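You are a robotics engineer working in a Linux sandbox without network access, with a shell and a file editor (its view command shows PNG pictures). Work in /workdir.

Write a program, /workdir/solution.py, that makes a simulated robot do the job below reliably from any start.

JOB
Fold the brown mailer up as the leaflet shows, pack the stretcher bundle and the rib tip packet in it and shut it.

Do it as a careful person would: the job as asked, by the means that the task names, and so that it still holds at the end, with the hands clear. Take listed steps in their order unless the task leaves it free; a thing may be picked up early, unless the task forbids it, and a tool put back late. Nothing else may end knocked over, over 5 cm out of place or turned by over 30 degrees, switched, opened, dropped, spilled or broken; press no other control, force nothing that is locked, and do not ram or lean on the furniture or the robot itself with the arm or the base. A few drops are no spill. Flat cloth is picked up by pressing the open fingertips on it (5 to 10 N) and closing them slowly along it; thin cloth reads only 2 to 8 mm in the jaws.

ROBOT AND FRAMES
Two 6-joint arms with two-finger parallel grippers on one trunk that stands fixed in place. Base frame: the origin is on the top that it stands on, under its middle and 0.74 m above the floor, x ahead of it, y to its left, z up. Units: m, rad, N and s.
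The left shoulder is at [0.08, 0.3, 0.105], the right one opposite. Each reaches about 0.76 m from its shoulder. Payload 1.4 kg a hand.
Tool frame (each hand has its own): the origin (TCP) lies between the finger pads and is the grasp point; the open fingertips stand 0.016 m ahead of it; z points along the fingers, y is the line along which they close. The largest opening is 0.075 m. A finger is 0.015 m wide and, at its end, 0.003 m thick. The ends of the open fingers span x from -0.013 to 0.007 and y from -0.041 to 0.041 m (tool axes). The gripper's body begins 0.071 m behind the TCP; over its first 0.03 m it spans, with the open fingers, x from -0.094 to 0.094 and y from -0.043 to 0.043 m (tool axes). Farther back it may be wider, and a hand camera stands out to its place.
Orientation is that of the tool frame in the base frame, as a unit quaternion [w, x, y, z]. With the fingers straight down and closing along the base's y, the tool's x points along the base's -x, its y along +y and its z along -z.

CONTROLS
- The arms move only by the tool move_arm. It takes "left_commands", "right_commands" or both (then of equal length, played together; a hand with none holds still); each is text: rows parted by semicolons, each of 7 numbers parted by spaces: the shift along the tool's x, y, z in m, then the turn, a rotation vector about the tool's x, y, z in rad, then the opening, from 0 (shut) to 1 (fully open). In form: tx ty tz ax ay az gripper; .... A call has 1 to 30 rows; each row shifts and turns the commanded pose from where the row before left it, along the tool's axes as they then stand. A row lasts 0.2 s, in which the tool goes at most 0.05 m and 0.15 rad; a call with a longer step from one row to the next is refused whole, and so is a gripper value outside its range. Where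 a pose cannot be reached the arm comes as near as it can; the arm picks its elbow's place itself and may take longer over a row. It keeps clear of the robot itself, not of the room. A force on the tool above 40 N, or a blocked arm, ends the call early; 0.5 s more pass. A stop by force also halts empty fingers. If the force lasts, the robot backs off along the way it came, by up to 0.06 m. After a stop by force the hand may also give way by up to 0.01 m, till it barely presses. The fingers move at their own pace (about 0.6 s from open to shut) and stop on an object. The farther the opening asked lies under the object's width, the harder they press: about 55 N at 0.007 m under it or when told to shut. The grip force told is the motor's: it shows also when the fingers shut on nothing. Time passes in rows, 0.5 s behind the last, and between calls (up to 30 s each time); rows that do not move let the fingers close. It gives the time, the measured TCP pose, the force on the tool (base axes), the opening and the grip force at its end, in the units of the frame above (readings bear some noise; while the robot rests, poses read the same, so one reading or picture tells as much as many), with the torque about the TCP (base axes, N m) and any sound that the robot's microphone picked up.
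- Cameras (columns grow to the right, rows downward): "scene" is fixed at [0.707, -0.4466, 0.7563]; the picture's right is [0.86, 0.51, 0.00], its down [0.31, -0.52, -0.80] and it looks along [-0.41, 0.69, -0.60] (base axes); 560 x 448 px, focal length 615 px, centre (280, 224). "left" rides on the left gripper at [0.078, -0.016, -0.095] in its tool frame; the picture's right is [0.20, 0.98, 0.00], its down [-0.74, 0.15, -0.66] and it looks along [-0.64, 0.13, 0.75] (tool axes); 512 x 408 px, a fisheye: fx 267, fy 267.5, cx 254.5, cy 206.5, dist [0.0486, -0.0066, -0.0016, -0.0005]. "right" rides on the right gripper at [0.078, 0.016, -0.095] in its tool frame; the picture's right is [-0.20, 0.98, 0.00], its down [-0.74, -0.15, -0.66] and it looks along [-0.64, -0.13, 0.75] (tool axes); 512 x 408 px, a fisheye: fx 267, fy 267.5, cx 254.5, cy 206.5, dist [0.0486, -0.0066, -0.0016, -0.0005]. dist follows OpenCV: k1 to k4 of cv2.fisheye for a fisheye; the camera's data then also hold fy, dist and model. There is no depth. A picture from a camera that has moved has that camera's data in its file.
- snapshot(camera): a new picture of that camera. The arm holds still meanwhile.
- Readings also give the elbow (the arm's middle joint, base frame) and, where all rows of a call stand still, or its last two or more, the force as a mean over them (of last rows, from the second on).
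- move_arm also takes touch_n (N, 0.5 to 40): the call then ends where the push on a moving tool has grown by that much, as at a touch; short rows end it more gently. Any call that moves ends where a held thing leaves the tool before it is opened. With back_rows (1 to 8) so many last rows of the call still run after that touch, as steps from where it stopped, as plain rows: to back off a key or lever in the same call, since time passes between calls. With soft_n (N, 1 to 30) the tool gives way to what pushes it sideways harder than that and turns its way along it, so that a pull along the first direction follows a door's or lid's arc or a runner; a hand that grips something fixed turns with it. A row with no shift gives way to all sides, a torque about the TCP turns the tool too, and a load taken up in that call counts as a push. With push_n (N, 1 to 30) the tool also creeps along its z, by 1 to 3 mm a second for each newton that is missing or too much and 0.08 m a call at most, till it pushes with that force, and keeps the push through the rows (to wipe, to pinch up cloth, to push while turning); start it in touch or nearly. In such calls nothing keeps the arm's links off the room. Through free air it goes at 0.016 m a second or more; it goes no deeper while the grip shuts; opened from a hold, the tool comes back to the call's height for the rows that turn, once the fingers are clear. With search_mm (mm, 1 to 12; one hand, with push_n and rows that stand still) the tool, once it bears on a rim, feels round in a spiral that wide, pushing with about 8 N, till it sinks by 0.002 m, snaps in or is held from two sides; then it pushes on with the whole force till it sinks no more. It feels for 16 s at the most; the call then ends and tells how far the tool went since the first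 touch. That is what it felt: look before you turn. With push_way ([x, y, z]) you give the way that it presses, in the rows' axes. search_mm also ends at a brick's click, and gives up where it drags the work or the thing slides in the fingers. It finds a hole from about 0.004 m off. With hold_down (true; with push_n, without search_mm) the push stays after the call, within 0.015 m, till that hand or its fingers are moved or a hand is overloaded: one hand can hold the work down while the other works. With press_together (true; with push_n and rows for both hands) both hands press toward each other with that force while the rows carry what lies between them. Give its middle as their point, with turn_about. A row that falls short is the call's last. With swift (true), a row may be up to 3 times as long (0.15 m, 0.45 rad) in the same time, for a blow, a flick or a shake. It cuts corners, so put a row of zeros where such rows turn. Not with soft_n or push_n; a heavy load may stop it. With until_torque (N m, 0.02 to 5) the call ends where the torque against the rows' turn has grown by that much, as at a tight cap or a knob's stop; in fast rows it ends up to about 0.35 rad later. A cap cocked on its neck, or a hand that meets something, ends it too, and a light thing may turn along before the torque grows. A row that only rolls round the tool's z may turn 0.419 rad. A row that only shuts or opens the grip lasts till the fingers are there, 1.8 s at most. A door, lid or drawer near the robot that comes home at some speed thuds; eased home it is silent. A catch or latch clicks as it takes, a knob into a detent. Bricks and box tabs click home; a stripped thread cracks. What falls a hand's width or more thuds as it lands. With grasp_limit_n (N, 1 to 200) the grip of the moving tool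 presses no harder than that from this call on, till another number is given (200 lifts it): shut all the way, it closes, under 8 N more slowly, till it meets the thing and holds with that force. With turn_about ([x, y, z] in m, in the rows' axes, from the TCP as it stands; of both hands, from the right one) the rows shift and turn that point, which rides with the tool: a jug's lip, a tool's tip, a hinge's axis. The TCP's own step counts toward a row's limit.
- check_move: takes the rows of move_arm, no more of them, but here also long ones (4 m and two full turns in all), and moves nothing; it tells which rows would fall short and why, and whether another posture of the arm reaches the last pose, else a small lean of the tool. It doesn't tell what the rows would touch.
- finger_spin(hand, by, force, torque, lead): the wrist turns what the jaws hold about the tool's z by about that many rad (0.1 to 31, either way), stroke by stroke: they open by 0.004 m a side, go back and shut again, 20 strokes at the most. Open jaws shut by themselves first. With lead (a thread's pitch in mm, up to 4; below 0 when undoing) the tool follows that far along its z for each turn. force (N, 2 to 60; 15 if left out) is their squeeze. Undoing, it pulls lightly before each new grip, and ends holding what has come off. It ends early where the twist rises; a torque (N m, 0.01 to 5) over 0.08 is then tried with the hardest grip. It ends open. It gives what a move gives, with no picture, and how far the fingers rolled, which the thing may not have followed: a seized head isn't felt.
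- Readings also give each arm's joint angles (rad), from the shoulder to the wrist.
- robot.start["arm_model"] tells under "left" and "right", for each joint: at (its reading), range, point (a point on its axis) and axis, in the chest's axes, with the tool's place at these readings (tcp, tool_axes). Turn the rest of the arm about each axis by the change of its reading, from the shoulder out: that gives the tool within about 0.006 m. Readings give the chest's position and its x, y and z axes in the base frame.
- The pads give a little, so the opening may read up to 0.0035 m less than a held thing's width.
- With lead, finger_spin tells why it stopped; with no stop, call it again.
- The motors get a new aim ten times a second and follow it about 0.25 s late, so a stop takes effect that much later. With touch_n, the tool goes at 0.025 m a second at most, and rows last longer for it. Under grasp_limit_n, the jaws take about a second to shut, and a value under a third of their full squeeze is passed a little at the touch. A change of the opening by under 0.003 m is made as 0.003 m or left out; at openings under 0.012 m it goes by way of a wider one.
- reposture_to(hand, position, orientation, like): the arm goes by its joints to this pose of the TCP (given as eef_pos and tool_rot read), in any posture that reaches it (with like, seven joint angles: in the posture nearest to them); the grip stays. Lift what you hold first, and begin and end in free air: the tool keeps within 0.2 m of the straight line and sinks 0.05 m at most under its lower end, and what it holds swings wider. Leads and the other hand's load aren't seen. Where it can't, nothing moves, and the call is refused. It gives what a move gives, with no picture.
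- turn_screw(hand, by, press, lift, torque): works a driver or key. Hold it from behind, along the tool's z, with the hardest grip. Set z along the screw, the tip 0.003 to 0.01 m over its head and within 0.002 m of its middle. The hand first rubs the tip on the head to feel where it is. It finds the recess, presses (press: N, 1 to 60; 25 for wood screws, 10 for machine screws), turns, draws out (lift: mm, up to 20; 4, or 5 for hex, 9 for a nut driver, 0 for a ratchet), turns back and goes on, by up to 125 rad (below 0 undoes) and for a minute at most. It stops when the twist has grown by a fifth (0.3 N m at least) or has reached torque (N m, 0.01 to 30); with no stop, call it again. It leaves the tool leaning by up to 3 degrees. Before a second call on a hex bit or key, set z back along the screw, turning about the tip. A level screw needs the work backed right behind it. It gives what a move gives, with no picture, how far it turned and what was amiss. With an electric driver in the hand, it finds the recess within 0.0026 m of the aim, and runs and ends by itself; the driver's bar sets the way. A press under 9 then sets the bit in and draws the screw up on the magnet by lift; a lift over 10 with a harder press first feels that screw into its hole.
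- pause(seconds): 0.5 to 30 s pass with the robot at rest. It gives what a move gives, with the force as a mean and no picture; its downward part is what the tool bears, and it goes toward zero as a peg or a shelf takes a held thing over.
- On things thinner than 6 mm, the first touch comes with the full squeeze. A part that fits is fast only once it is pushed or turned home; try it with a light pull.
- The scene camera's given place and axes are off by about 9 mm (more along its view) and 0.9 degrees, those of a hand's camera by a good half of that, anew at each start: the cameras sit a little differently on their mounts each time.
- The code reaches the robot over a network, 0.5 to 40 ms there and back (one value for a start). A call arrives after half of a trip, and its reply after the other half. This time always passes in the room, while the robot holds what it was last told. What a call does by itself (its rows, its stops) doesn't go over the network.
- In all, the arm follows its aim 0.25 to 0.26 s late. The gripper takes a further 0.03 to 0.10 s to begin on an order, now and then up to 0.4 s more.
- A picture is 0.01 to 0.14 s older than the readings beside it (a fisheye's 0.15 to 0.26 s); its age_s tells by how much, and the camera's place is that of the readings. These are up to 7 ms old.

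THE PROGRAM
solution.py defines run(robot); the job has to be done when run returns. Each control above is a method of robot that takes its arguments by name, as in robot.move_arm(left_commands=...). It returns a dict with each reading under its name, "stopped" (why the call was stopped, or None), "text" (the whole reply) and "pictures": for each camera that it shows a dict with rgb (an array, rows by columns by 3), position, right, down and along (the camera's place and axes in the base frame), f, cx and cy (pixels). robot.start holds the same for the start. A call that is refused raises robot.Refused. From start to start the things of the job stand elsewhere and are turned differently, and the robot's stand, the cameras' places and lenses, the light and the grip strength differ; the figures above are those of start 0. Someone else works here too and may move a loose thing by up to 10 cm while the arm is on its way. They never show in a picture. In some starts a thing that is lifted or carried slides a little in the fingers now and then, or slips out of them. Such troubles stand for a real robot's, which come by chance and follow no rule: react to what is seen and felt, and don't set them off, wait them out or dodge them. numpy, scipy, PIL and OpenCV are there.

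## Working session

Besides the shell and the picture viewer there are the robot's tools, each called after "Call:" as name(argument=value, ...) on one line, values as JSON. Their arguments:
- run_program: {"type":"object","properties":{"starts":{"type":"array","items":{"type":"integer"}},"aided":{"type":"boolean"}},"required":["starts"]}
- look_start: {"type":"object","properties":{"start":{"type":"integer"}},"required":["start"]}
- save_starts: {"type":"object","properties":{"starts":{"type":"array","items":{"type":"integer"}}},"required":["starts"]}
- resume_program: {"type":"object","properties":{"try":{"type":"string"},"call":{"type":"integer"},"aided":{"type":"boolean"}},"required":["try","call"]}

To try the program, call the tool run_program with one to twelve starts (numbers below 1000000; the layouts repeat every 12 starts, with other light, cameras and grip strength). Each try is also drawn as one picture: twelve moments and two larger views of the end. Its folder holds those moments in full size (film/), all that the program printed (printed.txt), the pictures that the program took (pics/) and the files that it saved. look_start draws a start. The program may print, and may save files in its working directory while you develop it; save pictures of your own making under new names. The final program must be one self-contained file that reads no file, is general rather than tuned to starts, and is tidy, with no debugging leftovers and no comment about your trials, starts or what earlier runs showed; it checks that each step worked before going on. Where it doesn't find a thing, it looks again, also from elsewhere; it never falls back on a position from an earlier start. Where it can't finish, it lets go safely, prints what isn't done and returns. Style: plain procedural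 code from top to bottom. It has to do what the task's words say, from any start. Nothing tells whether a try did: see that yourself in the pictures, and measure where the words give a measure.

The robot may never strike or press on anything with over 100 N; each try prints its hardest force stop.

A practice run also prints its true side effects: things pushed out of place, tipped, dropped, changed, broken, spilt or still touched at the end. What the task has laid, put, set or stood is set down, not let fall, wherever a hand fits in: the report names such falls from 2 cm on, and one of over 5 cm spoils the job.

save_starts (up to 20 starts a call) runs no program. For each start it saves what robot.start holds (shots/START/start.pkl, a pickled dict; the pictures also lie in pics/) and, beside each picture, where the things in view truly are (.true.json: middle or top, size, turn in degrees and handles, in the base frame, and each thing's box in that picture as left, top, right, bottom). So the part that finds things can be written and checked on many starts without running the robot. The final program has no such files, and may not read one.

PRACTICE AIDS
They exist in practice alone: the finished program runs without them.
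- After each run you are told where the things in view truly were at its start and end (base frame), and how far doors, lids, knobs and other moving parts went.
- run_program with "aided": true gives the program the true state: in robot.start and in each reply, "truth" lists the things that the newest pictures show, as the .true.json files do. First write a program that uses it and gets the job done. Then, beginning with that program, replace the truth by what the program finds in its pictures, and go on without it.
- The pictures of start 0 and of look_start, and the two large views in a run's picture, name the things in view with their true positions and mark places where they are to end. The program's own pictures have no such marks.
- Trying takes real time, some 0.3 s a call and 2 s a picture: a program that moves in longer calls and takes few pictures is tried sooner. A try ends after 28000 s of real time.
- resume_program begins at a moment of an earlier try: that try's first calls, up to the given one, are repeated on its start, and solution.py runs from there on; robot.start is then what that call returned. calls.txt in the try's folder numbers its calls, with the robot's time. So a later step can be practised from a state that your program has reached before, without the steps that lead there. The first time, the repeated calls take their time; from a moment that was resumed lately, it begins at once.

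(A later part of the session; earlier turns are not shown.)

```bash
cd /workdir; cat src/30_see.py src/85_steps.py src/90_run.py
```

```text
# ---------------------------------------------------------------- seeing

def project(view, points):
    """Pixel places of points in the base frame."""
    cam = view.camera
    x, y, z = np.moveaxis((points - view.p) @ view.R, -1, 0)
    if 'dist' not in cam:
        z = np.maximum(z, 1e-3)
        return np.stack([cam['cx'] + cam['f'] * x / z, cam['cy'] + cam['f'] * y / z], -1)
    r = np.hypot(x, y) + 1e-12
    angle = np.arctan2(r, z)
    bent = angle * np.polyval([*cam['dist'][::-1], 1], np.minimum(angle, 1.45) ** 2) + 10 * (angle > 1.45)
    return np.stack([cam['cx'] + cam['f'] * bent * x / r, cam['cy'] + cam['fy'] * bent * y / r], -1)


def sample(image, pixels):
    if not pixels.size:
        return np.zeros(pixels.shape[:2] + image.shape[2:])
    pixels = pixels.astype(np.float32)
    return cv2.remap(image, pixels[..., 0], pixels[..., 1], cv2.INTER_LINEAR, borderValue=0)


def view_of(camera, pose=None):
    """A picture with its camera's place; without a pose, the one that the robot tells."""
    p, R = pose or (np.array(camera['position']), np.column_stack([camera['right'], camera['down'], camera['along']]))
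    arms = np.vstack([fine_balls(h, read_joints(h) + G.offset[h], width(h) / 0.075) for h in SIDE])
    return SimpleNamespace(camera=camera, p=p, R=R, rgb=cv2.GaussianBlur(camera['rgb'].astype(np.float32), (0, 0), 0.7),
                           arms=arms[np.linalg.norm(arms[:, :3] - p, axis=1) > arms[:, 3] + 0.02])


def look(name):
    camera = G.robot.snapshot(camera=name)['pictures'][name]
    if name == 'scene':
        return view_of(camera, G.scene)
    (p, R), (shift, turn) = tool(name), G.mount[name]
    return view_of(camera, (p + R @ shift, R @ turn))


def redness(rgb):
    """Above zero for card, below for the green table."""
    return (rgb[..., 0] - rgb[..., 1]) / (rgb.sum(-1) + 30)


def tan(rgb):
    """About 0.2 for card, 0 for anything grey and -0.15 for the table, give or take the camera's tint."""
    r, g, b = np.moveaxis(rgb, -1, 0)
    r = np.where(r > 243, np.maximum(r, 2 * g - b), r)      # in bright light the red is cut off first
    return (2 * r - g - b) / (r + g + b + 30)


def unhidden(view, points):
    """Which points no arm covers."""
    rays, middles = unit(points - view.p), view.arms[:, :3] - view.p
    along = np.clip(rays @ middles.T, 0, np.linalg.norm(points - view.p, axis=1)[:, None] - 0.01)
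    return (np.linalg.norm(along[..., None] * rays[:, None] - middles, axis=-1) > view.arms[:, 3]).all(1)


def from_above(view, height=0.0, cell=0.0025):
    """The picture redrawn as a map of a level plane, and each of its cells' places."""
    x, y = np.meshgrid(np.arange(-0.2, 0.65, cell), np.arange(-0.8, 0.85, cell), indexing='ij')
    points = np.stack([x, y, np.full_like(x, height)], -1)
    return sample(view.rgb, project(view, points)), points


FINGER_RIM = np.array([(7, 15, -33), (7, 6.6, -14), (7, 3.7, 1), (7, 2.4, 9), (6, 1.9, 14.5), (5, 1.2, 15.9),
                       (4, 0.3, 15.6), (-4, 0, 15.3), (-9.5, 0, 11), (-13, 0, 6.8), (-21, 0, -3), (-30, 0, -15.5)]) / 1000


def find_mount(h, camera):
    """Where a hand's camera sits in its tool frame, from the outline of the open fingers."""
    view = view_of(camera)
    p, R = read_pose(h)
    p0, R0 = view.p, view.R = R.T @ (view.p - p), R.T @ view.R
    light = view.rgb.max(2) + 15
    points, ahead, sides = [], [], []
    for s in (-1, 1):
        rim = FINGER_RIM * [1, s, 1] + [0, s * width(h) / 2, 0]
        for a, b in zip(rim[:-1], rim[1:]):
            n = int(np.clip(np.linalg.norm(b - a) / 0.003, 2, 5))
            points += [a + (b - a) * (i + 0.5) / n for i in range(n)]
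            ahead += [1e-4 * unit(b - a)] * n
            sides += [[s]] * n
    points = np.array(points)
    out = unit(project(view, points + ahead) - project(view, points))[:, ::-1] * [-1, 1] * sides
    grid = np.arange(-0.012, 0.0121, 0.001)
    shifts = np.stack(np.meshgrid(grid, grid, 1.5 * grid[::3]), -1).reshape(-1, 3) @ R0.T
    pixels = project(view, points - shifts[:, None])
    contrast = np.log((sample(light, pixels + 2 * out) + 1) / (sample(light, pixels - 2 * out) + 1))
    change = np.r_[shifts[np.clip(contrast, -0.1, 0.35).mean(1).argmax()], ZERO]

    def seen(change):
        view.p, view.R = p0 + change[:3], turned(change[3:]) @ R0
        return project(view, points)

    for span in (4, 3, 2, 2):
        pixels, steps = seen(change), np.arange(-span - 1, span + 1.01, 0.25)
        profile = sample(light, pixels[:, None] + steps[:, None] * out[:, None])
        rise = profile[:, 8:] - profile[:, :-8]
        edge, clear = pixels + steps[4:-4][rise.argmax(1), None] * out, rise.max(1) > 8
        change = least_squares(lambda c: np.r_[softened(((seen(c) - edge) * out).sum(1)[clear], 0.7),
                                               c[:3] / 0.005, c[3:] / 0.003], change, x_scale=0.001).x
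    seen(change)
    return view.p, view.R


def softened(errors, scale):
    """Errors whose squares grow only slowly beyond `scale`."""
    return np.sign(errors) * scale * np.sqrt(np.log1p((errors / scale) ** 2))


def find_table_edge(view, y):
    """How far ahead the table's green top ends at a place along its edge, which may run a little askew."""
    rgb, points = from_above(view)
    green = points[cv2.erode(np.uint8((redness(rgb) < -0.04) & (rgb[..., 1] > rgb[..., 2])), np.ones((3, 3))) > 0]
    if len(green) < 1000:
        raise Failed('the table is not in view')
    ends = [green[:, 0] + slope * (y - green[:, 1]) for slope in np.linspace(-0.07, 0.07, 29)]
    ends = [(np.sum(x > np.sort(x)[-30] - 0.006), np.sort(x)[-30]) for x in ends]
    return max(ends)[1] + 0.0025


def search_blank(view, headings=range(0, 360, 3), near=None):
    """The flat blank's pose, to a few mm, and how well it fits (1 at best)."""
    cell = 0.005
    rgb, points = from_above(view, cell=cell)
    red = redness(rgb)
    score = cv2.copyMakeBorder((red > 0.03).astype(np.float32) - (red < -0.03), 64, 64, 64, 64, cv2.BORDER_CONSTANT)
    best = (-2, None)
    for heading in headings:
        shape = np.zeros((129, 129), np.uint8)
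        for panel in PANELS.values():
            corners = (panel.outline @ Rz(rad(heading))[:2, :2].T / cell + 64)[:, ::-1]
            cv2.fillPoly(shape, [np.round(corners * 16).astype(np.int32)], 1, shift=4)
        pattern = 2.0 * shape - cv2.dilate(shape, np.ones((11, 11), np.uint8))
        fits = cv2.matchTemplate(score, pattern.astype(np.float32), cv2.TM_CCORR) / np.abs(pattern).sum()
        if near is not None:
            fits[np.linalg.norm(points - near, axis=-1) > 0.08] = -1
        if fits.max() > best[0]:
            best = fits.max(), (points[np.unravel_index(fits.argmax(), fits.shape)], Rz(rad(heading)))
    return best[1], best[0]


def rim_in_room(poses, index):
    p, R = (np.array(column)[RIM_PANEL[index]] for column in zip(*poses.values()))
    return np.einsum('nij,nj->ni', R, RIM_POINT[index]) + p, np.einsum('nij,nj->ni', R, RIM_OUT[index]), R[:, :, 2]


def trace_outline(view, poses, span):
    """Where the mailer's outline shows, within `span` pixels of where it is expected.

    Gives the rim points' numbers, their steps to the card's corner, the pixels found and the ways outward."""
    points, out, normal = rim_in_room(poses, slice(None))
    away = unit(np.cross(np.cross(normal, out), points - view.p))
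    away *= np.sign((away * out).sum(1))[:, None]
    corner = np.sign((away * normal).sum(1))[:, None] * normal * CARD / 2
    points = points + corner
    free = unhidden(view, points)
    for gap in (0.001, 0.005):
        free &= first_hit(poses, view.p, unit(points + gap * away - view.p))[0] < 0
    index = np.nonzero(free)[0]
    points, away = points[index], away[index]
    pixels = project(view, points)
    along = unit(project(view, points + 0.001 * np.cross(away, unit(points - view.p))) - pixels)
    across = along[:, ::-1] * [-1, 1]
    across *= np.sign(((project(view, points + 0.001 * away) - pixels) * across).sum(1))[:, None]
    steps = np.arange(-span - 3, span + 3.01, 0.5)
    profile = sample(view.rgb, pixels[:, None] + steps[:, None] * across[:, None])
    colour, light, shown = tan(profile), np.log(profile + 10), profile.sum(-1) > 25
    card = np.median(colour[shown[:, 0], 0]) - 0.1 if shown[:, 0].any() else 1
    drop = np.linalg.norm(light[:, 4:-8] - light[:, 8:-4], axis=-1) * shown[:, 12:]
    drop *= (colour[:, :-12] > card) & (colour[:, 12:] < card - 0.03)
    peak = drop.argmax(1)
    good = (drop.max(1) > 0.15) & (peak > 0) & (peak < drop.shape[1] - 1)
    a, b, c = (drop[good, peak[good] + k] for k in (-1, 0, 1))
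    offset = steps[6:-6][peak[good]] + 0.5 * np.clip(0.5 * (a - c) / (a - 2 * b + c - 1e-9), -0.5, 0.5)
    return index[good], corner[index[good]], pixels[good] + offset[:, None] * across[good], across[good]


def hangs_on(name, hinge):
    return name is not None and (name == hinge or hangs_on(PANELS[name].parent, hinge))


ON_TABLE = V(0.03, 0.03, 0.001, 0.004, 0.004, 0.2)      # how far a pose may be off: m and rad
NEAR = V(0.005, 0.005, 0.001, 0.004, 0.004, 0.03)
HELD = V(0.004, 0.004, 0.003, 0.015, 0.015, 0.025)
ANYWHERE = V(0.02, 0.02, 0.02, 0.08, 0.08, 0.08)
JOINT_PLAY = rad(V(0.4, 0.4, 0.4, 0.8, 0.8, 1.5))


def fit_mailer(view, box, folds, doubt=ON_TABLE, loose={}, spans=(16, 10, 6, 4, 3), h=None):
    """Refine the mailer's pose, and the folds named in `loose` (with their doubt in degrees), on its outline.

    With the hand that took the picture, its joints' offsets are refined too."""
    prior = np.diag(9 / np.r_[doubt, JOINT_PLAY, rad(list(loose.values()))] ** 2)
    swings = np.array([[hangs_on(name, hinge) for hinge in loose] for name in PANELS], float)
    change, pivots, axes = np.zeros(len(prior)), np.zeros((6, 3)), np.zeros((6, 3))

    def state():
        return ((box[0] + change[:3], turned(change[3:6]) @ box[1]),
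                {**folds, **{name: folds.get(name, 0) + deg(a) for name, a in zip(loose, change[12:])}})

    for span in spans:
        index, corner, edge, across = trace_outline(view, panel_poses(*state()), span)
        for _ in range(3 * (len(index) > 10)):
            poses = panel_poses(*state())
            if h:
                pivots, axes, p, R = links(h, read_joints(h) + G.offset[h] + change[6:12])
                view.p, view.R = p + R @ G.mount[h][0], R @ G.mount[h][1]
            points = rim_in_room(poses, index)[0] + corner
            pixels = project(view, points)
            slope = np.column_stack([((project(view, points + 1e-5 * e) - pixels) * across).sum(1) / 1e-5 for e in np.eye(3)])
            columns = [slope, np.cross(points - poses['bottom'][0], slope)]
            columns += [np.cross(slope, points - pivot) @ axis for pivot, axis in zip(pivots, axes)]
            for k, name in enumerate(loose):
                p, R = poses[name]
                columns.append(np.cross(points - p - R @ PANELS[name].point, slope) @ R @ PANELS[name].axis * swings[RIM_PANEL[index], k])
            slopes, errors = np.column_stack(columns), ((pixels - edge) * across).sum(1)
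            weighed = slopes.T / (1 + (errors / max(0.7, span / 4)) ** 2)
            change -= np.linalg.solve(weighed @ slopes + prior, weighed @ errors + prior @ change)
    if len(index) <= 10:
        return SimpleNamespace(box=box, folds=folds, support=0, traced=1)
    box, folds = state()
    return SimpleNamespace(box=box, folds=folds, support=int((np.abs(errors) < 1.2).sum()), traced=len(errors),
                           offset=change[6:12], spread=np.linalg.inv(weighed @ slopes + prior))


def outline_of(folds):
    return rim_in_room(panel_poses((ZERO, np.eye(3)), folds), slice(None))[0]


def silhouette(view, box, outline):
    shape = np.zeros(view.rgb.shape[:2], np.uint8)
    pixels = np.int32(np.clip(np.round(project(view, box[0] + outline @ box[1].T)), -3000, 3000))
    for k in range(len(PANELS)):
        cv2.fillPoly(shape, [pixels[RIM_PANEL == k]], 1)
    return shape > 0


def card_in(view):
    """For each pixel 1 if it has the card's colour, -1 if not, and 0 where an arm may be."""
    clear = np.ones(view.rgb.shape[:2], np.uint8)
    for ball in view.arms[(view.arms[:, :3] - view.p) @ view.R[:, 2] > 0.02]:
        size = 1.15 * view.camera['f'] * np.arcsin(ball[3] / np.linalg.norm(ball[:3] - view.p))
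        cv2.circle(clear, np.int32(project(view, ball[:3])).tolist(), int(size + 2), 0, -1)
    colour = tan(view.rgb)
    card = np.median(np.r_[colour[silhouette(view, G.box, outline_of(G.folds)) & (clear > 0) & (colour > 0.1)], 0.2])
    return np.clip((colour - card + 0.1) / 0.03, -1, 1) * clear


def search_pose(view, card):
    """The pose near the last known one in which the mailer's silhouette covers the most card."""
    outline, best = outline_of(G.folds), G.box
    for step, reach in ((0.03, 4), (0.012, 2), (0.005, 1)):
        shifts = step * np.arange(-reach, reach + 1)
        best = max(((best[0] + V(x, y, 0), Rz(5 * turn) @ best[1]) for x, y, turn in itertools.product(shifts, repeat=3)),
                   key=lambda box: card[silhouette(view, box, outline)].sum())
    return best


def rim_score(view, box, folds, hinge):
    """How many more points on the cut rim of what hangs on a hinge show as an edge than do not."""
    poses = panel_poses(box, folds)
    points, out, normal = rim_in_room(poses, RIM_CUT & np.array([hangs_on(name, hinge) for name in PANELS])[RIM_PANEL])
    pixels, distance = project(view, points), np.linalg.norm(points - view.p, axis=1)
    across = unit(project(view, points + 0.001 * np.cross(normal, out)) - pixels)[:, ::-1] * [-1, 1]
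    profile = sample(view.rgb, pixels[:, None] + np.arange(-2.5, 3)[:, None] * across[:, None])
    shown = unhidden(view, points) & (first_hit(poses, view.p, unit(points - view.p))[1] > distance - 0.006)
    contrast = np.ptp(np.log(profile[shown & (profile.sum(-1).min(1) > 25)] + 10), axis=1).max(-1)
    return np.clip((contrast - 0.15) / 0.05, -1, 1).sum()


def search_folds(view, card, box, folds, names):
    """The folds, with those named set to another angle where the silhouette and the edges call for it."""
    def worth(name, angle):
        tried = {**folds, name: angle}
        return (weight * card[silhouette(view, box, outline_of(tried))].sum() + rim_score(view, box, tried, name)
                - min(26, 0.8 * abs(angle - folds[name])))

    weight = 3e4 * (np.linalg.norm(box[0] - view.p) / view.camera['f']) ** 2
    for name in names:
        folds = {**folds, name: max((folds[name], *range(-15, 100, 4)), key=lambda angle: worth(name, angle))}
    return folds


def levelled(box):
    return box[0] * [1, 1, 0], Rz(rad(heading_of(box[1])))


def locate(camera, names, tilted):
    """The best fit of the mailer to a new picture, with the named folds open to doubt; None if it is no good."""
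    h, view = camera if camera in SIDE else None, look(camera)
    card, place = card_in(view), (view.p, view.R)
    doubt = HELD if tilted else NEAR if h else ON_TABLE
    loose = {name: 8 if name in names else 3 if tilted or G.folds[name] > 5 else 0.7 for name in list(PANELS)[1:]}

    def fit(box, folds):
        view.p, view.R = place
        found = fit_mailer(view, box, folds, doubt, loose, (30, 22, 15, 10, 6, 4, 3)[2 * (not h):], h)
        within = card[silhouette(view, found.box, outline_of(found.folds))]
        found.missing = (within < -0.5).sum() / (1 + np.count_nonzero(within))
        found.good = found.support > max(30, found.traced / 2) and found.missing < 0.25
        view.p, view.R = place
        return found

    def best():
        return max(tries, key=lambda f: f.support * (1 - f.missing) * (1 + f.good) * (1 + 0.1 * (f is tries[0])))

    tries = [fit(G.box, G.folds)]
    if not tilted:
        tries += [fit(tries[0].box, tries[0].folds), fit(search_pose(view, card), G.folds)]
    found = best()
    if names and not h:
        tries += [fit(f.box, search_folds(view, card, f.box, f.folds, names)) for f in tries[1:]]
        found = fit(best().box, search_folds(view, card, best().box, best().folds, names))
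        found = found if found.good else best()
    D.tries = tries  # dbg
    if found.good:
        G.box = found.box if tilted else levelled(found.box)
        G.folds.update({name: found.folds[name] for name in names})
        return found


def observe(*names, tilted=False):
    """Bring the mailer's pose and some folds up to date, if the scene camera sees enough of it."""
    return locate('scene', names, tilted)


def expect(folds):
    """Check that some folds have come to rest near the given angles."""
    G.folds.update(folds)
    observe(*folds)
    for name, angle in folds.items():
        if G.folds[name] < angle - 25:
            raise Failed('the fold of the %s has not held' % name)


def sight(h, *names, tilted=False):
    """Look with a hand that hovers near the mailer, and set right both its own place and the mailer's."""
    before = G.box
    found = locate(h, names, tilted)
    if not (found or observe(tilted=tilted)) or np.linalg.norm(G.box[0] - before[0]) > 0.035:
        raise Failed('the mailer is not where it should be')
    if found:
        set_offset(h, G.offset[h] + found.offset)


# ---------------------------------------------------------------- the job

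def let_go():
    """Put back what is carried, release the mailer and park both hands."""
    for h in sorted(SIDE, key=lambda h: h == G.holder):
        try:
            G.aim[h] = Aim(*tool(h))
            if G.carried and G.carried[0] == h and is_held(*G.carried[:2]):
                swing(h, shifted(G.carried[2], 0.085 * Z), 0.09)
                go(h, G.carried[2], step=0.015)
                set_grip(h, (width(h) + 0.02) / 0.075)
            if np.linalg.norm(G.aim[h].p - parked(h).p) > 0.03:
                leave(h)
            anchor(h, parked(h))
        except (Failed, G.robot.Refused) as trouble:
            print('The %s hand could not draw back: %s' % (h, trouble))
    G.holder = G.carried = None


def find_mailer(*names):
    """Find the mailer and some of its folds with the scene camera, or else with the hands' cameras."""
    found = observe(*names)
    for (x, heading), h in itertools.product(((0.3, 100), (0.38, 120)), SIDE):
        if not found:
            swing(h, shifted(Aim(*for_hand(h, V(x, -0.3, 0.14), downward(heading, 25)), 1.0), G.box[0] * Y))
            found = locate(h, names, False)
            park(h)
    if not found:
        raise Failed('the mailer is nowhere to be seen')


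def steps():
    """The steps in the leaflet's order: what each is for, its function and argument, and the folds that it moves."""
    h, g = G.first, OTHER[G.first]
    found = [('the front wall', fold_front, (), ['front']), ('the back wall', fold_back, (), ['back'])]
    for k in (h, g):
        found += [('the %s ears' % k, fold_ears, [k], ['back', k + ' front ear', k + ' back ear']),
                  ('the %s flap' % k, lift_flap, [k], [k + ' front ear', k + ' back ear', k + ' outer']),
                  ('the %s side wall' % k, lock_side, [k], ['back', k + ' outer'])]
    found += [('the ' + name, pack, [name], []) for name in GOODS]
    found += [('the tuck flap', fold_tuck, [h], ['tuck'])]
    found += [('the %s wing' % k, fold_wing, [k], [k + ' wing']) for k in (g, h)]
    return found + [('the lid', shut_lid, [h], ['lid', 'tuck'])]


def attempt(what, step, arguments, names):
    for left in range(3, -1, -1):
        try:
            return step(*arguments)
        except (Failed, G.robot.Refused) as trouble:
            print('Trouble with %s: %s.' % (what, trouble))
            st('FAILED', *SIDE)
            if not left:
                raise
        let_go()
        find_mailer(*names)


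def run(robot):
    undone = ['the mailer']
    try:
        wake(robot)
        calibrate()
        find_goods()
        undone = [step[0] for step in steps()]
        for step in steps():
            attempt(*step)
            undone.pop(0)
        print('The mailer is folded, packed and shut.')
    except (Failed, robot.Refused) as trouble:
        print('Stopped, since %s. Not done: %s.' % (trouble, ', '.join(undone)))
        let_go()
```

```bash
cd /workdir; cat src/70_goods.py src/80_lid.py; cat dev/dbg.py dev/x0.py dev/x1.py dev/release.py dev/mk
```

```text
# ---------------------------------------------------------------- the goods

# Each good's size and that of its coloured mark (m), its x in the mailer (mm), and the hand's lean as it lays it there.
Good = namedtuple('Good', 'size mark place lean')
GOODS = {'rib tip packet': Good(V(0.07, 0.045, 0.019), V(0.07, 0.018), -19, 13),
         'stretcher bundle': Good(V(0.144, 0.022, 0.018), V(0.058, 0.022), 23, -5)}
BOARD = 0.009


def patches(strength, levels):
    """The outlines of what stands out in a map, for several ideas of how much it has to."""
    for level in levels:
        shown = cv2.morphologyEx(np.uint8(strength > level), cv2.MORPH_CLOSE, np.ones((5, 5)))
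        yield from cv2.findContours(shown, cv2.RETR_EXTERNAL, cv2.CHAIN_APPROX_SIMPLE)[0]


def spot_good(name, view, floor=BOARD):
    """A good's pose, from its mark: the packet's red stripe or the bundle's yellow band. None if it does not show."""
    size, mark = GOODS[name][:2]
    top, cell, packet = floor + size[2], 0.0015, 'packet' in name
    rgb, points = from_above(view, top, cell)
    r, g, b = np.moveaxis(rgb, -1, 0) / (rgb.sum(-1) + 30)
    strength = (r - g) * (r - g > 2 * (g - b)) if packet else (g - b - 0.03) * (r - g > -0.02)
    best = (1, None)
    for contour in patches(strength * (points[..., 0] < G.edge + 0.02) * (points[..., 0] > -0.08), (0.11, 0.135, 0.16, 0.19, 0.23)):
        m = cv2.moments(cv2.convexHull(contour))
        if m['m00'] * cell ** 2 < mark.prod() / 3:
            continue
        spread, axes = np.linalg.eigh(np.array([[m['mu02'], m['mu11']], [m['mu11'], m['mu20']]]) / m['m00'])
        middle = points[0, 0] + cell * V(m['m01'], m['m10'], 0) / m['m00']
        B = Rz(np.arctan2(axes[1, 1], axes[0, 1]))
        flank = 0 if packet else size[2] * (view.p - middle) @ B[:, 1] / (view.p - middle)[2]
        misfit = np.linalg.norm(cell * (np.sqrt(12 * spread[::-1]) + 1) - mark - V(0, abs(flank))) / 0.018

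        # Beside the stripe lies a white label, and on both sides of the band the black rods.
        beside = np.array([(x, s * 0.02, 0) if packet else (s * 0.05, x / 8, 0) for s in (1, -1) for x in (-0.025, 0.025)])
        near, own = (sample(view.rgb, project(view, middle + spots[None] @ B.T))[0] for spots in (beside, 0.4 * beside * X))
        tint = (np.ptp(near, axis=1) / (near.max(1) + 20)).reshape(2, 2).mean(1)
        light = near.sum(1).reshape(2, 2).mean(1) / (own.sum(1).mean() + 1)
        if misfit < best[0] and (tint.min() < 0.3 and light[tint.argmin()] > 0.95 if packet else light.min() < 0.55 and light.max() < 0.9):
            aside = np.sign(tint[1] - tint[0]) * (size[1] - mark[1]) if packet else -flank
            best = misfit, (middle + aside / 2 * B[:, 1] - size[2] / 2 * Z, B)
    return best[1]


def lookouts():
    """Hands and aims from which the whole table in front of the robot can be searched."""
    return [(h, Aim(*for_hand(h, V(x, y, 0.15), downward(heading, 5)), 1.0))
            for x, y, heading in ((0.26, -0.5, -45), (0.12, -0.53, -90), (0.27, -0.15, 140)) for h in SIDE]


def search_good(name):
    """Find a good with the scene camera, or else with the hands' cameras."""
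    G.goods[name] = spot_good(name, look('scene'))
    for h, aim in lookouts():
        if G.goods[name] is None and clearance(h, ik(h, aim.p, aim.R), 1.0, things_in_the_way()) > 0.01:
            swing(h, aim)
            G.goods[name] = spot_good(name, look(h)) or spot_good(name, look('scene'))
            park(h)
    if G.goods[name] is None:
        raise Failed('the %s is nowhere to be seen' % name)


def find_goods():
    """Find the goods, and by them their board."""
    for name in GOODS:
        search_good(name)
    a, b = (pose[0] * [1, 1, 0] for pose in G.goods.values())
    along = unit(b - a)
    G.board = np.array([(*(p + side * np.cross(Z, along) + BOARD / 2 * Z), BOARD / 2)
                        for p in np.linspace(a - 0.035 * along, b + 0.086 * along, 22) for side in np.linspace(-0.05, 0.05, 9)])


def gripping(pose, pitch, along, grip=None):
    """The aim that holds a good across its width, the fingertips just above its underside."""
    c, B = pose
    R = B @ Ry(rad(180 - pitch))
    return Aim(c + B @ V(along, 0, -0.007) - R @ TIP, R, grip)


def packed_pose(name, way):
    """The pose in which a good meets the mailer's floor, its length pointing to the left (1) or right (-1)."""
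    (size, _, x, lean), (c, B) = GOODS[name], G.box
    point = V(x / 1000, -way * (0.072 - size[0] / 2) / 2, CARD + size[2] / 2 + size[1] / 2 * abs(sind(lean)))
    return c + B @ point, B @ Ry(rad(lean)) @ Rz(rad(90 * way))


def best_grip(name):
    """The hand, its hold on a good and the way round to lay it that leave the arm most room."""
    (c, B), found = G.goods[name], []
    holds = [(0, 0), (10, 0), (20, 0)] if 'packet' in name else [(0, -0.03), (5, -0.015), (12, 0), (20, 0), (20, 0.015), (25, 0.03)]
    for h, turn, hold, way in itertools.product(SIDE, (0, np.pi), holds, (1, -1)):
        aims = gripping((c, B @ Rz(turn)), *hold), gripping(packed_pose(name, way), *hold)
        spare = min(room(h, shifted(aim, height * Z)) for aim in aims for height in (0, 0.085))
        found.append((min(spare, 0.05) - abs(hold[1]) / 3 - abs(hold[0] - 12) / 3000, h, (c, B @ Rz(turn)), hold, way))
    return max(found, key=lambda f: f[0])[1:]


def hover_over(name):
    """Bring a hand over a good and look, until it is seen right below."""
    h = None
    for _ in range(6):
        before, (h, pose, hold, way) = h, best_grip(name)
        if before not in (None, h):
            park(before)
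        swing(h, shifted(gripping(pose, *hold, 1.0), 0.07 * Z))
        G.goods[name] = seen = spot_good(name, look(h))
        if seen is None:
            park(h)
            search_good(name)
        elif np.linalg.norm(seen[0] - pose[0]) < 0.012 and abs(seen[1][:, 0] @ pose[1][:, 0]) > cosd(10):
            return h, (seen[0], seen[1] @ Rz(np.pi * (seen[1][:, 0] @ pose[1][:, 0] < 0))), hold, way
    raise Failed('no hand could get over the %s' % name)


def is_held(h, name):
    return abs(width(h) - GOODS[name].size[1] + 0.001) < 0.006


def pick_up(h, name, pose, hold):
    """Feel for what the good lies on, grip it just above that and lift it."""
    aim = gripping(pose, *hold, min(1.0, GOODS[name].size[1] / 0.075 + 0.4))
    go(h, shifted(aim, 0.025 * Z), step=0.02)
    aim = shifted(aim, (G.aim[h].p - tool(h)[0]) * [1, 1, 0])
    go(h, shifted(aim, -0.009 * Z), step=0.008)
    st('down', h)
    rise = tool(h)[0][2] - aim.p[2]
    if rise < 0.008:
        go(h, shifted(aim, (rise + 0.002) * Z))
        set_grip(h, 0, grasp_limit_n=30)
    if rise >= 0.008 or not is_held(h, name):
        set_grip(h, aim.grip)
    G.carried = h, name, G.aim[h]
    go(h, shifted(G.aim[h], 0.085 * Z), step=0.02)
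    return is_held(h, name)


def lay_in(h, name, hold, way):
    """Carry a good over the mailer, lower it to the floor and let go."""
    aim = gripping(packed_pose(name, way), *hold)
    swing(h, backed(aim, 0.09), GOODS[name].size[0] / 2 + abs(hold[1]))
    if not is_held(h, name):
        return
    sight(h)
    aim = gripping(packed_pose(name, way), *hold)
    go(h, backed(aim, 0.06), step=0.015)
    aim = shifted(aim, (G.aim[h].p - tool(h)[0]) * [1, 1, 0])
    go(h, shifted(aim, -0.003 * Z), step=0.01)
    st('laid', h)
    set_grip(h, (width(h) + 0.008) / 0.075)
    go(h, backed(aim, 0.09), step=0.015)


def is_packed(name):
    (c, B), (p, R), size = G.box, G.goods[name], GOODS[name].size
    reach = np.abs(B.T @ (p - c)) + np.abs(B.T @ R) @ size / 2
    print('reach', reach.round(3), (B.T @ (p - c)).round(3))  # dbg
    return reach[0] < 0.056 and reach[1] < 0.092


def pack(name):
    set_down_at(OTHER[G.first], find_place(lid_place(G.first, -15), [(OTHER[G.first], holding(OTHER[G.first]))]))
    for _ in range(5):
        h, pose, hold, way = hover_over(name)
        dbg_good(name, h, hold, way, pose)  # dbg
        if pick_up(h, name, pose, hold):
            lay_in(h, name, hold, way)
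        G.carried = None
        set_grip(h, G.grip[h] or 0.5, grasp_limit_n=200)
        G.goods[name] = spot_good(name, look(h), CARD)
        park(h)
        if G.goods[name] is None:
            search_good(name)
        observe()
        if is_packed(name):
            del G.goods[name]
            return
    raise Failed('the %s could not be laid in the mailer' % name)


# ---------------------------------------------------------------- the lid

def on_lid(h, grip=None, press=0.0):
    """The aim that pinches the upright lid across its flat wing."""
    return on_box(h, (-54, -62, 116), pointing(90, 42, 180), grip, -press * Z, tip=TIP)


def by_front_finger(h, point, opening, R, push=ZERO):
    """The aim that puts the fingertip nearer to the front wall at a point (mm)."""
    return on_box(h, point, R, opening / 75, push, tip=TIP + np.sign(R[0, 1]) * opening / 2000 * Y)


def tuck_way(h):
    """One finger pushes the tuck flap over; not far, since its spring is to hold the lid shut."""
    aims = []
    for angle, opening in ((-30, 45), (0, 45), (25, 55), (50, 66), (75, 70), *((a, 70) for a in range(96, 145, 8))):
        out, ahead = V(sind(angle), 0, cosd(angle)), V(cosd(angle), 0, -sind(angle))
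        push = np.interp(angle, (0, 25, 75, 102), (0, 5, 4, 4)) * ahead
        aims.append(by_front_finger(h, V(-54, -35, 169.5) + 43 * out, opening, pointing(90, 52, 0), push))
    return aims


def tuck_angle(h, p, R):
    """How far the front fingertip of a tool pose has pushed the tuck flap over, with the lid upright."""
    c, B = G.box
    x, _, z = B.T @ (p + R @ (TIP + np.sign(B[:, 0] @ R[:, 1]) * width(h) / 2 * Y) - c) - V(-0.054, 0, 0.1695)
    print('   tuck angle %.0f r %.0f' % (deg(np.arctan2(x, z)) + 3, 1000 * np.hypot(x, z)))  # dbg
    return deg(np.arctan2(x, z)) + 3 if np.hypot(x, z) > 0.03 else 0


def wing_way(h):
    """The same for a wing. The lid gives way to the push, so the finger goes ahead by a lead (mm)."""
    aims = []
    for angle, opening, lead in ((-28, 40, 0), (0, 40, 2), (25, 50, 10), (50, 60, 14), (75, 66, 13), (100, 62, 6),
                                 (120, 50, 0), (140, 35, 0), (160, 19, 0), (175, 0, 0)):
        out, ahead = V(sind(angle), -cosd(angle), 0), V(cosd(angle), sind(angle), 0)
        push = 12 * spring(max(angle, 0)) * ahead * [angle < 130, 1, 1]
        aims.append(by_front_finger(h, V(lead - 54, -89.4, 114) + 41 * out - 3 * ahead, opening, pointing(90, 42, 180), push))
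    return aims


def lid_point(lid, y, reach):
    """A point on the lid's outside, `reach` mm from its hinge."""
    return V(-54, y, 64.5) + Ry(rad(lid)) @ V(-1.5, 0, reach)


def astride(h, lid, opening, tilt, push):
    """The aim with the rear fingertip on the lid's outside and the other one beyond the tuck flap's crease."""
    R = Ry(rad(tilt)) @ pointing(90, 47, 0)
    return on_box(h, lid_point(lid, -15, 63), R, opening / 75, -push * Z, tip=TIP - np.sign(R[0, 1]) * opening / 2000 * Y)


def lid_place(h, heading, y=0.0):
    return placed(h, min(0.27, G.edge - 0.055), y, heading)


def fold_tuck(h):
    g = OTHER[h]
    work = [(g, holding(g)), (g, on_lid(g)), (g, backed(on_lid(g), 0.085)), *((h, aim) for aim in tuck_way(h)[::4])]
    set_down_at(g, find_place(lid_place(h, -15), work))
    take(g, lambda: on_lid(g, 0.45), distance=0.085)
    G.holder = g
    go(g, on_lid(g, press=8))
    st('lid held', g)
    swing(h, shifted(tuck_way(h)[0], 0.055 * Z))
    sight(h)
    way = tuck_way(h)
    go(h, way[0], step=0.02)
    folded = follow(h, way[1:], lambda p, R: tuck_angle(h, p, R) > 114)
    go(h, *(aim._replace(force=ZERO) for aim in (way[6], way[4], way[3], way[2], backed(way[2], 0.02))), step=0.015)
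    G.folds['tuck'] = 60
    park(h)
    leave(g, 0.085)
    if not folded:
        raise Failed('the finger did not get round with the tuck flap')
    expect({'tuck': 60})


def fold_wing(h):
    g = OTHER[h]
    work = [(g, holding(g)), (h, beside(h, wing_way(h)[0], 45, 5)), *((h, aim) for aim in wing_way(h)[::3])]
    hold_at(g, find_place(lid_place(h, 20), work))
    swing(h, beside(h, wing_way(h)[0], 45, 5))
    sight(h)
    way = wing_way(h)
    go(h, way[0], step=0.02)
    st('behind', h)
    go(h, *way[1:7], step=0.01)
    st('wing', h)
    go(h, *way[7:], step=0.006)
    st('flat', h)
    pinched = width(h)
    go(h, *(aim._replace(force=aim.force / 4) for aim in way[-2:3:-1]), beside(h, way[4]._replace(force=ZERO), 45, 5), step=0.015)
    G.folds[h + ' wing'] = 89
    park(h)
    if not 0.005 < pinched < 0.012:
        raise Failed('the fingers have missed the wing')
    expect({h + ' wing': 89})


def on_tuck(h, lid, tuck, opening, radius=43):
    """The aim with one fingertip on the tuck flap and the other one behind the lid, against both their springs."""
    R = Ry(rad(lid + tuck))
    point = lid_point(lid, -15, 105) + 1.5 * Ry(rad(lid)) @ X + R @ V(-2, 0, radius)
    push = np.interp(tuck, (65, 115), (0, 4)) * R @ X + (lid > 5) * spring(lid) / 0.063 * Ry(rad(lid)) @ X
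    return by_front_finger(h, point, opening, Ry(rad(lid - 31)) @ pointing(90, 47, 0), push)


def lid_angle(h, p, R):
    """How far round the lid's hinge the rear fingertip of a tool pose is."""
    c, B = G.box
    x, _, z = B.T @ (p + R @ (TIP - np.sign(B[:, 0] @ R[:, 1]) * width(h) / 2 * Y) - c) - V(-0.054, 0, 0.0645)
    print('   lid angle %.0f r %.0f' % (deg(np.arctan2(x, z)) + 1.5, 1000 * np.hypot(x, z)))  # dbg
    return deg(np.arctan2(x, z)) + 1.5


def lower_lid(h):
    """Take lid and tuck flap between the fingertips, bend the flap in and bring its end down behind the front wall."""
    swing(h, shifted(on_tuck(h, G.folds['lid'], 50, 60, 47), 0.03 * Z))
    sight(h, 'tuck')
    lids = np.linspace(G.folds['lid'], np.clip(G.folds['lid'], 4, 34), 6)
    go(h, *(on_tuck(h, *step) for step in zip(lids, (50, 65, 80, 92, 104, 113), (60, 60, 60, 60, 56, 49), (47, 47, 46, 45, 44, 43))), step=0.008)
    st('arc', h)
    if not follow(h, [on_tuck(h, lid, 113, 48) for lid in (*np.arange(lids[-1] + 6, 63, 6), 64, 64, 64)], lambda p, R: lid_angle(h, p, R) > 62):
        raise Failed('the lid did not come down')


def shut_lid(h):
    g = OTHER[h]
    if G.folds['lid'] < 65:
        work = [(g, holding(g)), (h, on_tuck(h, 0, 50, 60)), (h, on_tuck(h, 64, 113, 48)), (h, astride(h, 91, 70, 0, 0))]
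        set_down_at(g, find_place(lid_place(h, -2, 0.035), work))
        lower_lid(h)
    else:
        swing(h, shifted(astride(h, 60, 70, 0, 0), 0.03 * Z))
    way = [astride(h, *step) for step in ((66, 49, 29, 5), (69, 50, 20, 6), (72, 58, 10, 6), (78, 66, 0, 7), (85, 70, 0, 8), (91, 70, 0, 9), (91, 70, 0, 12))]
    follow(h, [aim for aim in way if G.folds['lid'] < 65 or aim.grip > 0.8], lambda p, R: lid_angle(h, p, R) > 99)
    G.folds.update(lid=90, tuck=90)
    go(h, astride(h, 88, 70, 0, 0), astride(h, 70, 70, 0, 0), astride(h, 45, 70, 0, 0), shifted(astride(h, 45, 70, 0, 0), 0.02 * Z), step=0.01)
    park(h)
    G.reply = G.robot.pause(seconds=3)
    observe('lid')
    if G.folds['lid'] < 74:
        raise Failed('the lid does not stay shut')
# ---- practice wrapper (never in the final program)
import pickle, traceback
D=SimpleNamespace(shown={},n=0,truth={},log=[],shots=[])
SHORT={'front':'fw','back':'bw','lid':'l','tuck':'lt','front ear':'fe','back ear':'be','outer':'ow','top':'wt','inner':'iw','wing':'lw'}
LONG={'front':'front wall','back':'back wall','lid':'lid','tuck':'tuck flap','front ear':'front ear','back ear':'back ear','outer':'outer wall','top':'wall top','inner':'inner wall','wing':'lid wing'}
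def tname(k):
    s,_,r=k.partition(' ')
    return 'brown mailer '+(OTHER[s]+' '+LONG[r] if s in SIDE else LONG.get(k,''))
def sname(k):
    s,_,r=k.partition(' '); return s[0].upper()+SHORT[r] if s in SIDE else SHORT[k]
def note(r):
    for t in r.get('truth') or []: D.truth[t['name']]=dict(t,n=D.n)
def strip(r): return {k:v for k,v in r.items() if k not in('pictures',)}
class Spy:
    def __init__(s,r): s.r=r; s.start=r.start; s.Refused=r.Refused; note(r.start)
    def __getattr__(s,name):
        def f(**k):
            D.n+=1; r=getattr(s.r,name)(**k); note(r)
            if name=='snapshot':
                c=k['camera']; D.shots.append(dict(n=D.n,name=c,camera=r['pictures'][c],truth=dict(D.truth),state=state(),tag=getattr(D,'tag',''),obs=getattr(D,'obs',None)))
            else:
                D.log.append(dict(n=D.n,name=name,r=strip(r),command=dict(getattr(G,'command',{})),truth=dict(D.truth)))
                for kk,v in r.items():
                    if v and ('reach' in kk or kk=='stopped' or 'sound' in kk or 'heard' in kk): print('  !',D.n,kk,str(v)[:160])
            return r
        return f
def state(): return pickle.loads(pickle.dumps({k:(strip(v) if k=='reply' else {h:tuple(a) for h,a in v.items()} if k=='aim' else None if k=='carried' else v) for k,v in G.__dict__.items() if k!='robot'}))
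def true_box():
    m=D.truth['brown mailer']; R=Rz(rad(m['yaw']-90)); A=[];B=[]
    for k in ('front','back','lid','tuck','left outer','right outer','left top','right top','left inner','right inner'):
        t=D.truth.get(tname(k))
        if t and t.get('n')==m.get('n'): A.append(t['axis']); B.append(PANELS[k].axis)
    if m['tilt']>0 and len(A)>1 and np.linalg.matrix_rank(np.array(B))>1: R=Rotation.align_vectors(A,B)[0].as_matrix()
    p=V(*m['centre'])-R@V(0,0,0.0015)+getattr(G,'dbg_shift',0)
    if m['centre'][2]<0.0025: p[2]=0
    return p,R
def true_folds(): return {k:D.truth[tname(k)]['now'] for k in PANELS if k!='bottom' and tname(k) in D.truth}
def use_truth(): G.box=true_box(); G.folds=true_folds()
def st(tag='',*hands):
    s='%d %s'%(D.n,tag)
    if D.truth:
        c,B=true_box(); s+=' box %d,%d,%d th %.0f'%(*(1000*c).round(),heading_of(B))+(' pitch %.0f roll %.0f'%(-deg(B[2,0]),deg(B[2,1])) if B[2,2]<0.9998 else '')+' |'
        s+=' '.join('%s=%.0f%s'%(sname(k),a,'?'*(D.truth[tname(k)].get('n',0)<D.n)) for k,a in true_folds().items() if abs(a)>1.5 and (tag.startswith('==') or tag=='FAILED' or abs(a-D.shown.get(k,0))>1.5))
        D.shown.update({k:a for k,a in true_folds().items() if abs(a-D.shown.get(k,0))>1.5})
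    for h in hands:
        p,R=tool(h); c,B=G.box or (ZERO,np.eye(3)); a=G.aim[h]
        s+=' | %s tip %s err %s %.0fdeg w%.1f'%(h[0],(B.T@(p+R@TIP-c)*1000).round().astype(int),(B.T@(p-a.p)*1000).round().astype(int),deg(np.linalg.norm(turn_of(R@a.R.T))),1000*width(h))
    print(s)
def chk():
    c,B=true_box(); print('   est err mm',((G.box[0]-c)*1000).round(1),'deg',deg(turn_of(G.box[1]@B.T)).round(1))
def dbg_good(name,h,hold,way,pose):
    print(name,h,hold,way,(1000*(pose[0]-D.truth[name]['centre']-G.dbg_shift)).round(1) if name in D.truth else '')
def info():
    G.dbg_shift=0
    if D.truth: chk(); G.dbg_shift=(G.box[0]-true_box()[0])*[1,1,0]
    print('edge',round(G.edge,3),G.first,G.parking,[deg(G.offset[h]).round(1).tolist() for h in SIDE])
def save(tag):
    pickle.dump(dict(state(),n=D.n,truth=D.truth),open('s%d.pkl'%D.n,'wb')); st('== '+tag+' done t=%.0f'%G.reply['time_s'])
def practice(robot,first=0,last=99,resume=None,extra=[],limit=1500):
    global print
    import builtins
    out=open('log.txt','w'); troubles=[]
    def print(*a):
        builtins.print(*a,file=out,flush=True)
        if str(a[0]).startswith('Trouble'):
            troubles.append('%d %s'%(D.n,a[0][13:]))
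            if G.reply['time_s']>limit or len(troubles)>getattr(D,'patience',4): raise RuntimeError('enough')
    robot=Spy(robot); D.live=True; end='all done'
    try:
        if resume:
            if '*' in resume:
                import glob
                resume=[f[14:-4] for f in sorted(glob.glob('/workdir/runs/%s.pkl'%resume)) for r in [pickle.load(open(f,'rb'))['reply']] if abs(r['time_s']-robot.start['time_s'])<0.3 and np.allclose(r['left_eef_pos']+r['right_eef_pos'],list(robot.start['left_eef_pos'])+list(robot.start['right_eef_pos']),atol=2e-3)][-1]; print('resume',resume)
            s=pickle.load(open('/workdir/runs/%s.pkl'%resume,'rb')); D.n=s.pop('n'); D.truth={**s.pop('truth'),**D.truth}; G.__dict__.update(s); G.robot=robot
            G.aim={h:Aim(*a) for h,a in G.aim.items()}; G.parking=s.get('parking',dict(left=50,right=50))
        else:
            D.tag='start'; wake(robot); calibrate(); info(); find_goods(); save('start')
        for k,step in list(enumerate(steps()))[first:last]:
            D.tag=step[0]; attempt(*step); save('%d %s'%(k,step[0]))
        for step in extra: D.tag=step.__name__; step(); save(D.tag)
    except Exception as e: print(traceback.format_exc()[-500:]); st('FAILED','left','right'); end='FAILED in %s: %r'%(D.tag,e)
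    finally: builtins.print(end,D.n,troubles); pickle.dump(dict(log=D.log,shots=D.shots),open('log.pkl','wb'))

_locate=locate
def locate(camera,names,tilted):
    """vision, compared with the truth"""
    D.obs=(camera,names,tilted); before=G.box
    f=_locate(camera,names,tilted); D.obs=None
    if not getattr(D,'live',False): return f
    s='   %d %s'%(D.n,camera[0].upper())+(' %d/%d m%.2f'%(f.support,f.traced,f.missing) if f else ' NOT FOUND '+' '.join('%d/%d m%.2f'%(f.support,f.traced,f.missing) for f in D.tries))
    if f: s+=' moved %.0f'%(1000*np.linalg.norm(G.box[0]-before[0]))
    if f and D.truth:
        c,B=true_box(); F=true_folds()
        s+=' err %s %.1f '%(((G.box[0]-c)*1000).round().astype(int),deg(turn_of(G.box[1]@B.T))[2])+' '.join('%s%+.0f'%(sname(n),G.folds[n]-v) for n,v in F.items() if abs(G.folds[n]-v)>(3 if n in names else 9))
    if f and camera in SIDE: s+=' dq %s'%deg(f.offset).round(1)
    print(s); return f
def linger():
    G.reply=G.robot.pause(seconds=30); look('scene')
def run(robot): practice(robot,extra=[linger])
D.patience=2
def linger():
    G.reply=G.robot.pause(seconds=30); look('scene')
def run(robot): practice(robot,first=8,resume='076_start*/s*',extra=[linger])
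D.patience=2
"""final build: src without the practice lines"""
import glob,re,subprocess
parts=[]
for f in sorted(glob.glob('/workdir/src/[1-9]*.py')):
    lines=[l for l in open(f).read().split('\n') if not re.match(r"\s*st\(",l) and not l.endswith('# dbg')]
    parts.append('\n'.join(lines).strip('\n'))
s='\n\n\n'.join(parts)+'\n'
assert not re.search(r"\bD\.|dbg|\bst\(|\bsave\(",s)
open('/workdir/solution.py','w').write(s); compile(s,'s','exec'); print(len(s.split('\n')),'lines')
#!/bin/bash
# practice build: src + dbg + experiment file
cd /workdir; cat src/[1-8]*.py dev/dbg.py "$@" > solution.py; python3 -m py_compile solution.py
```

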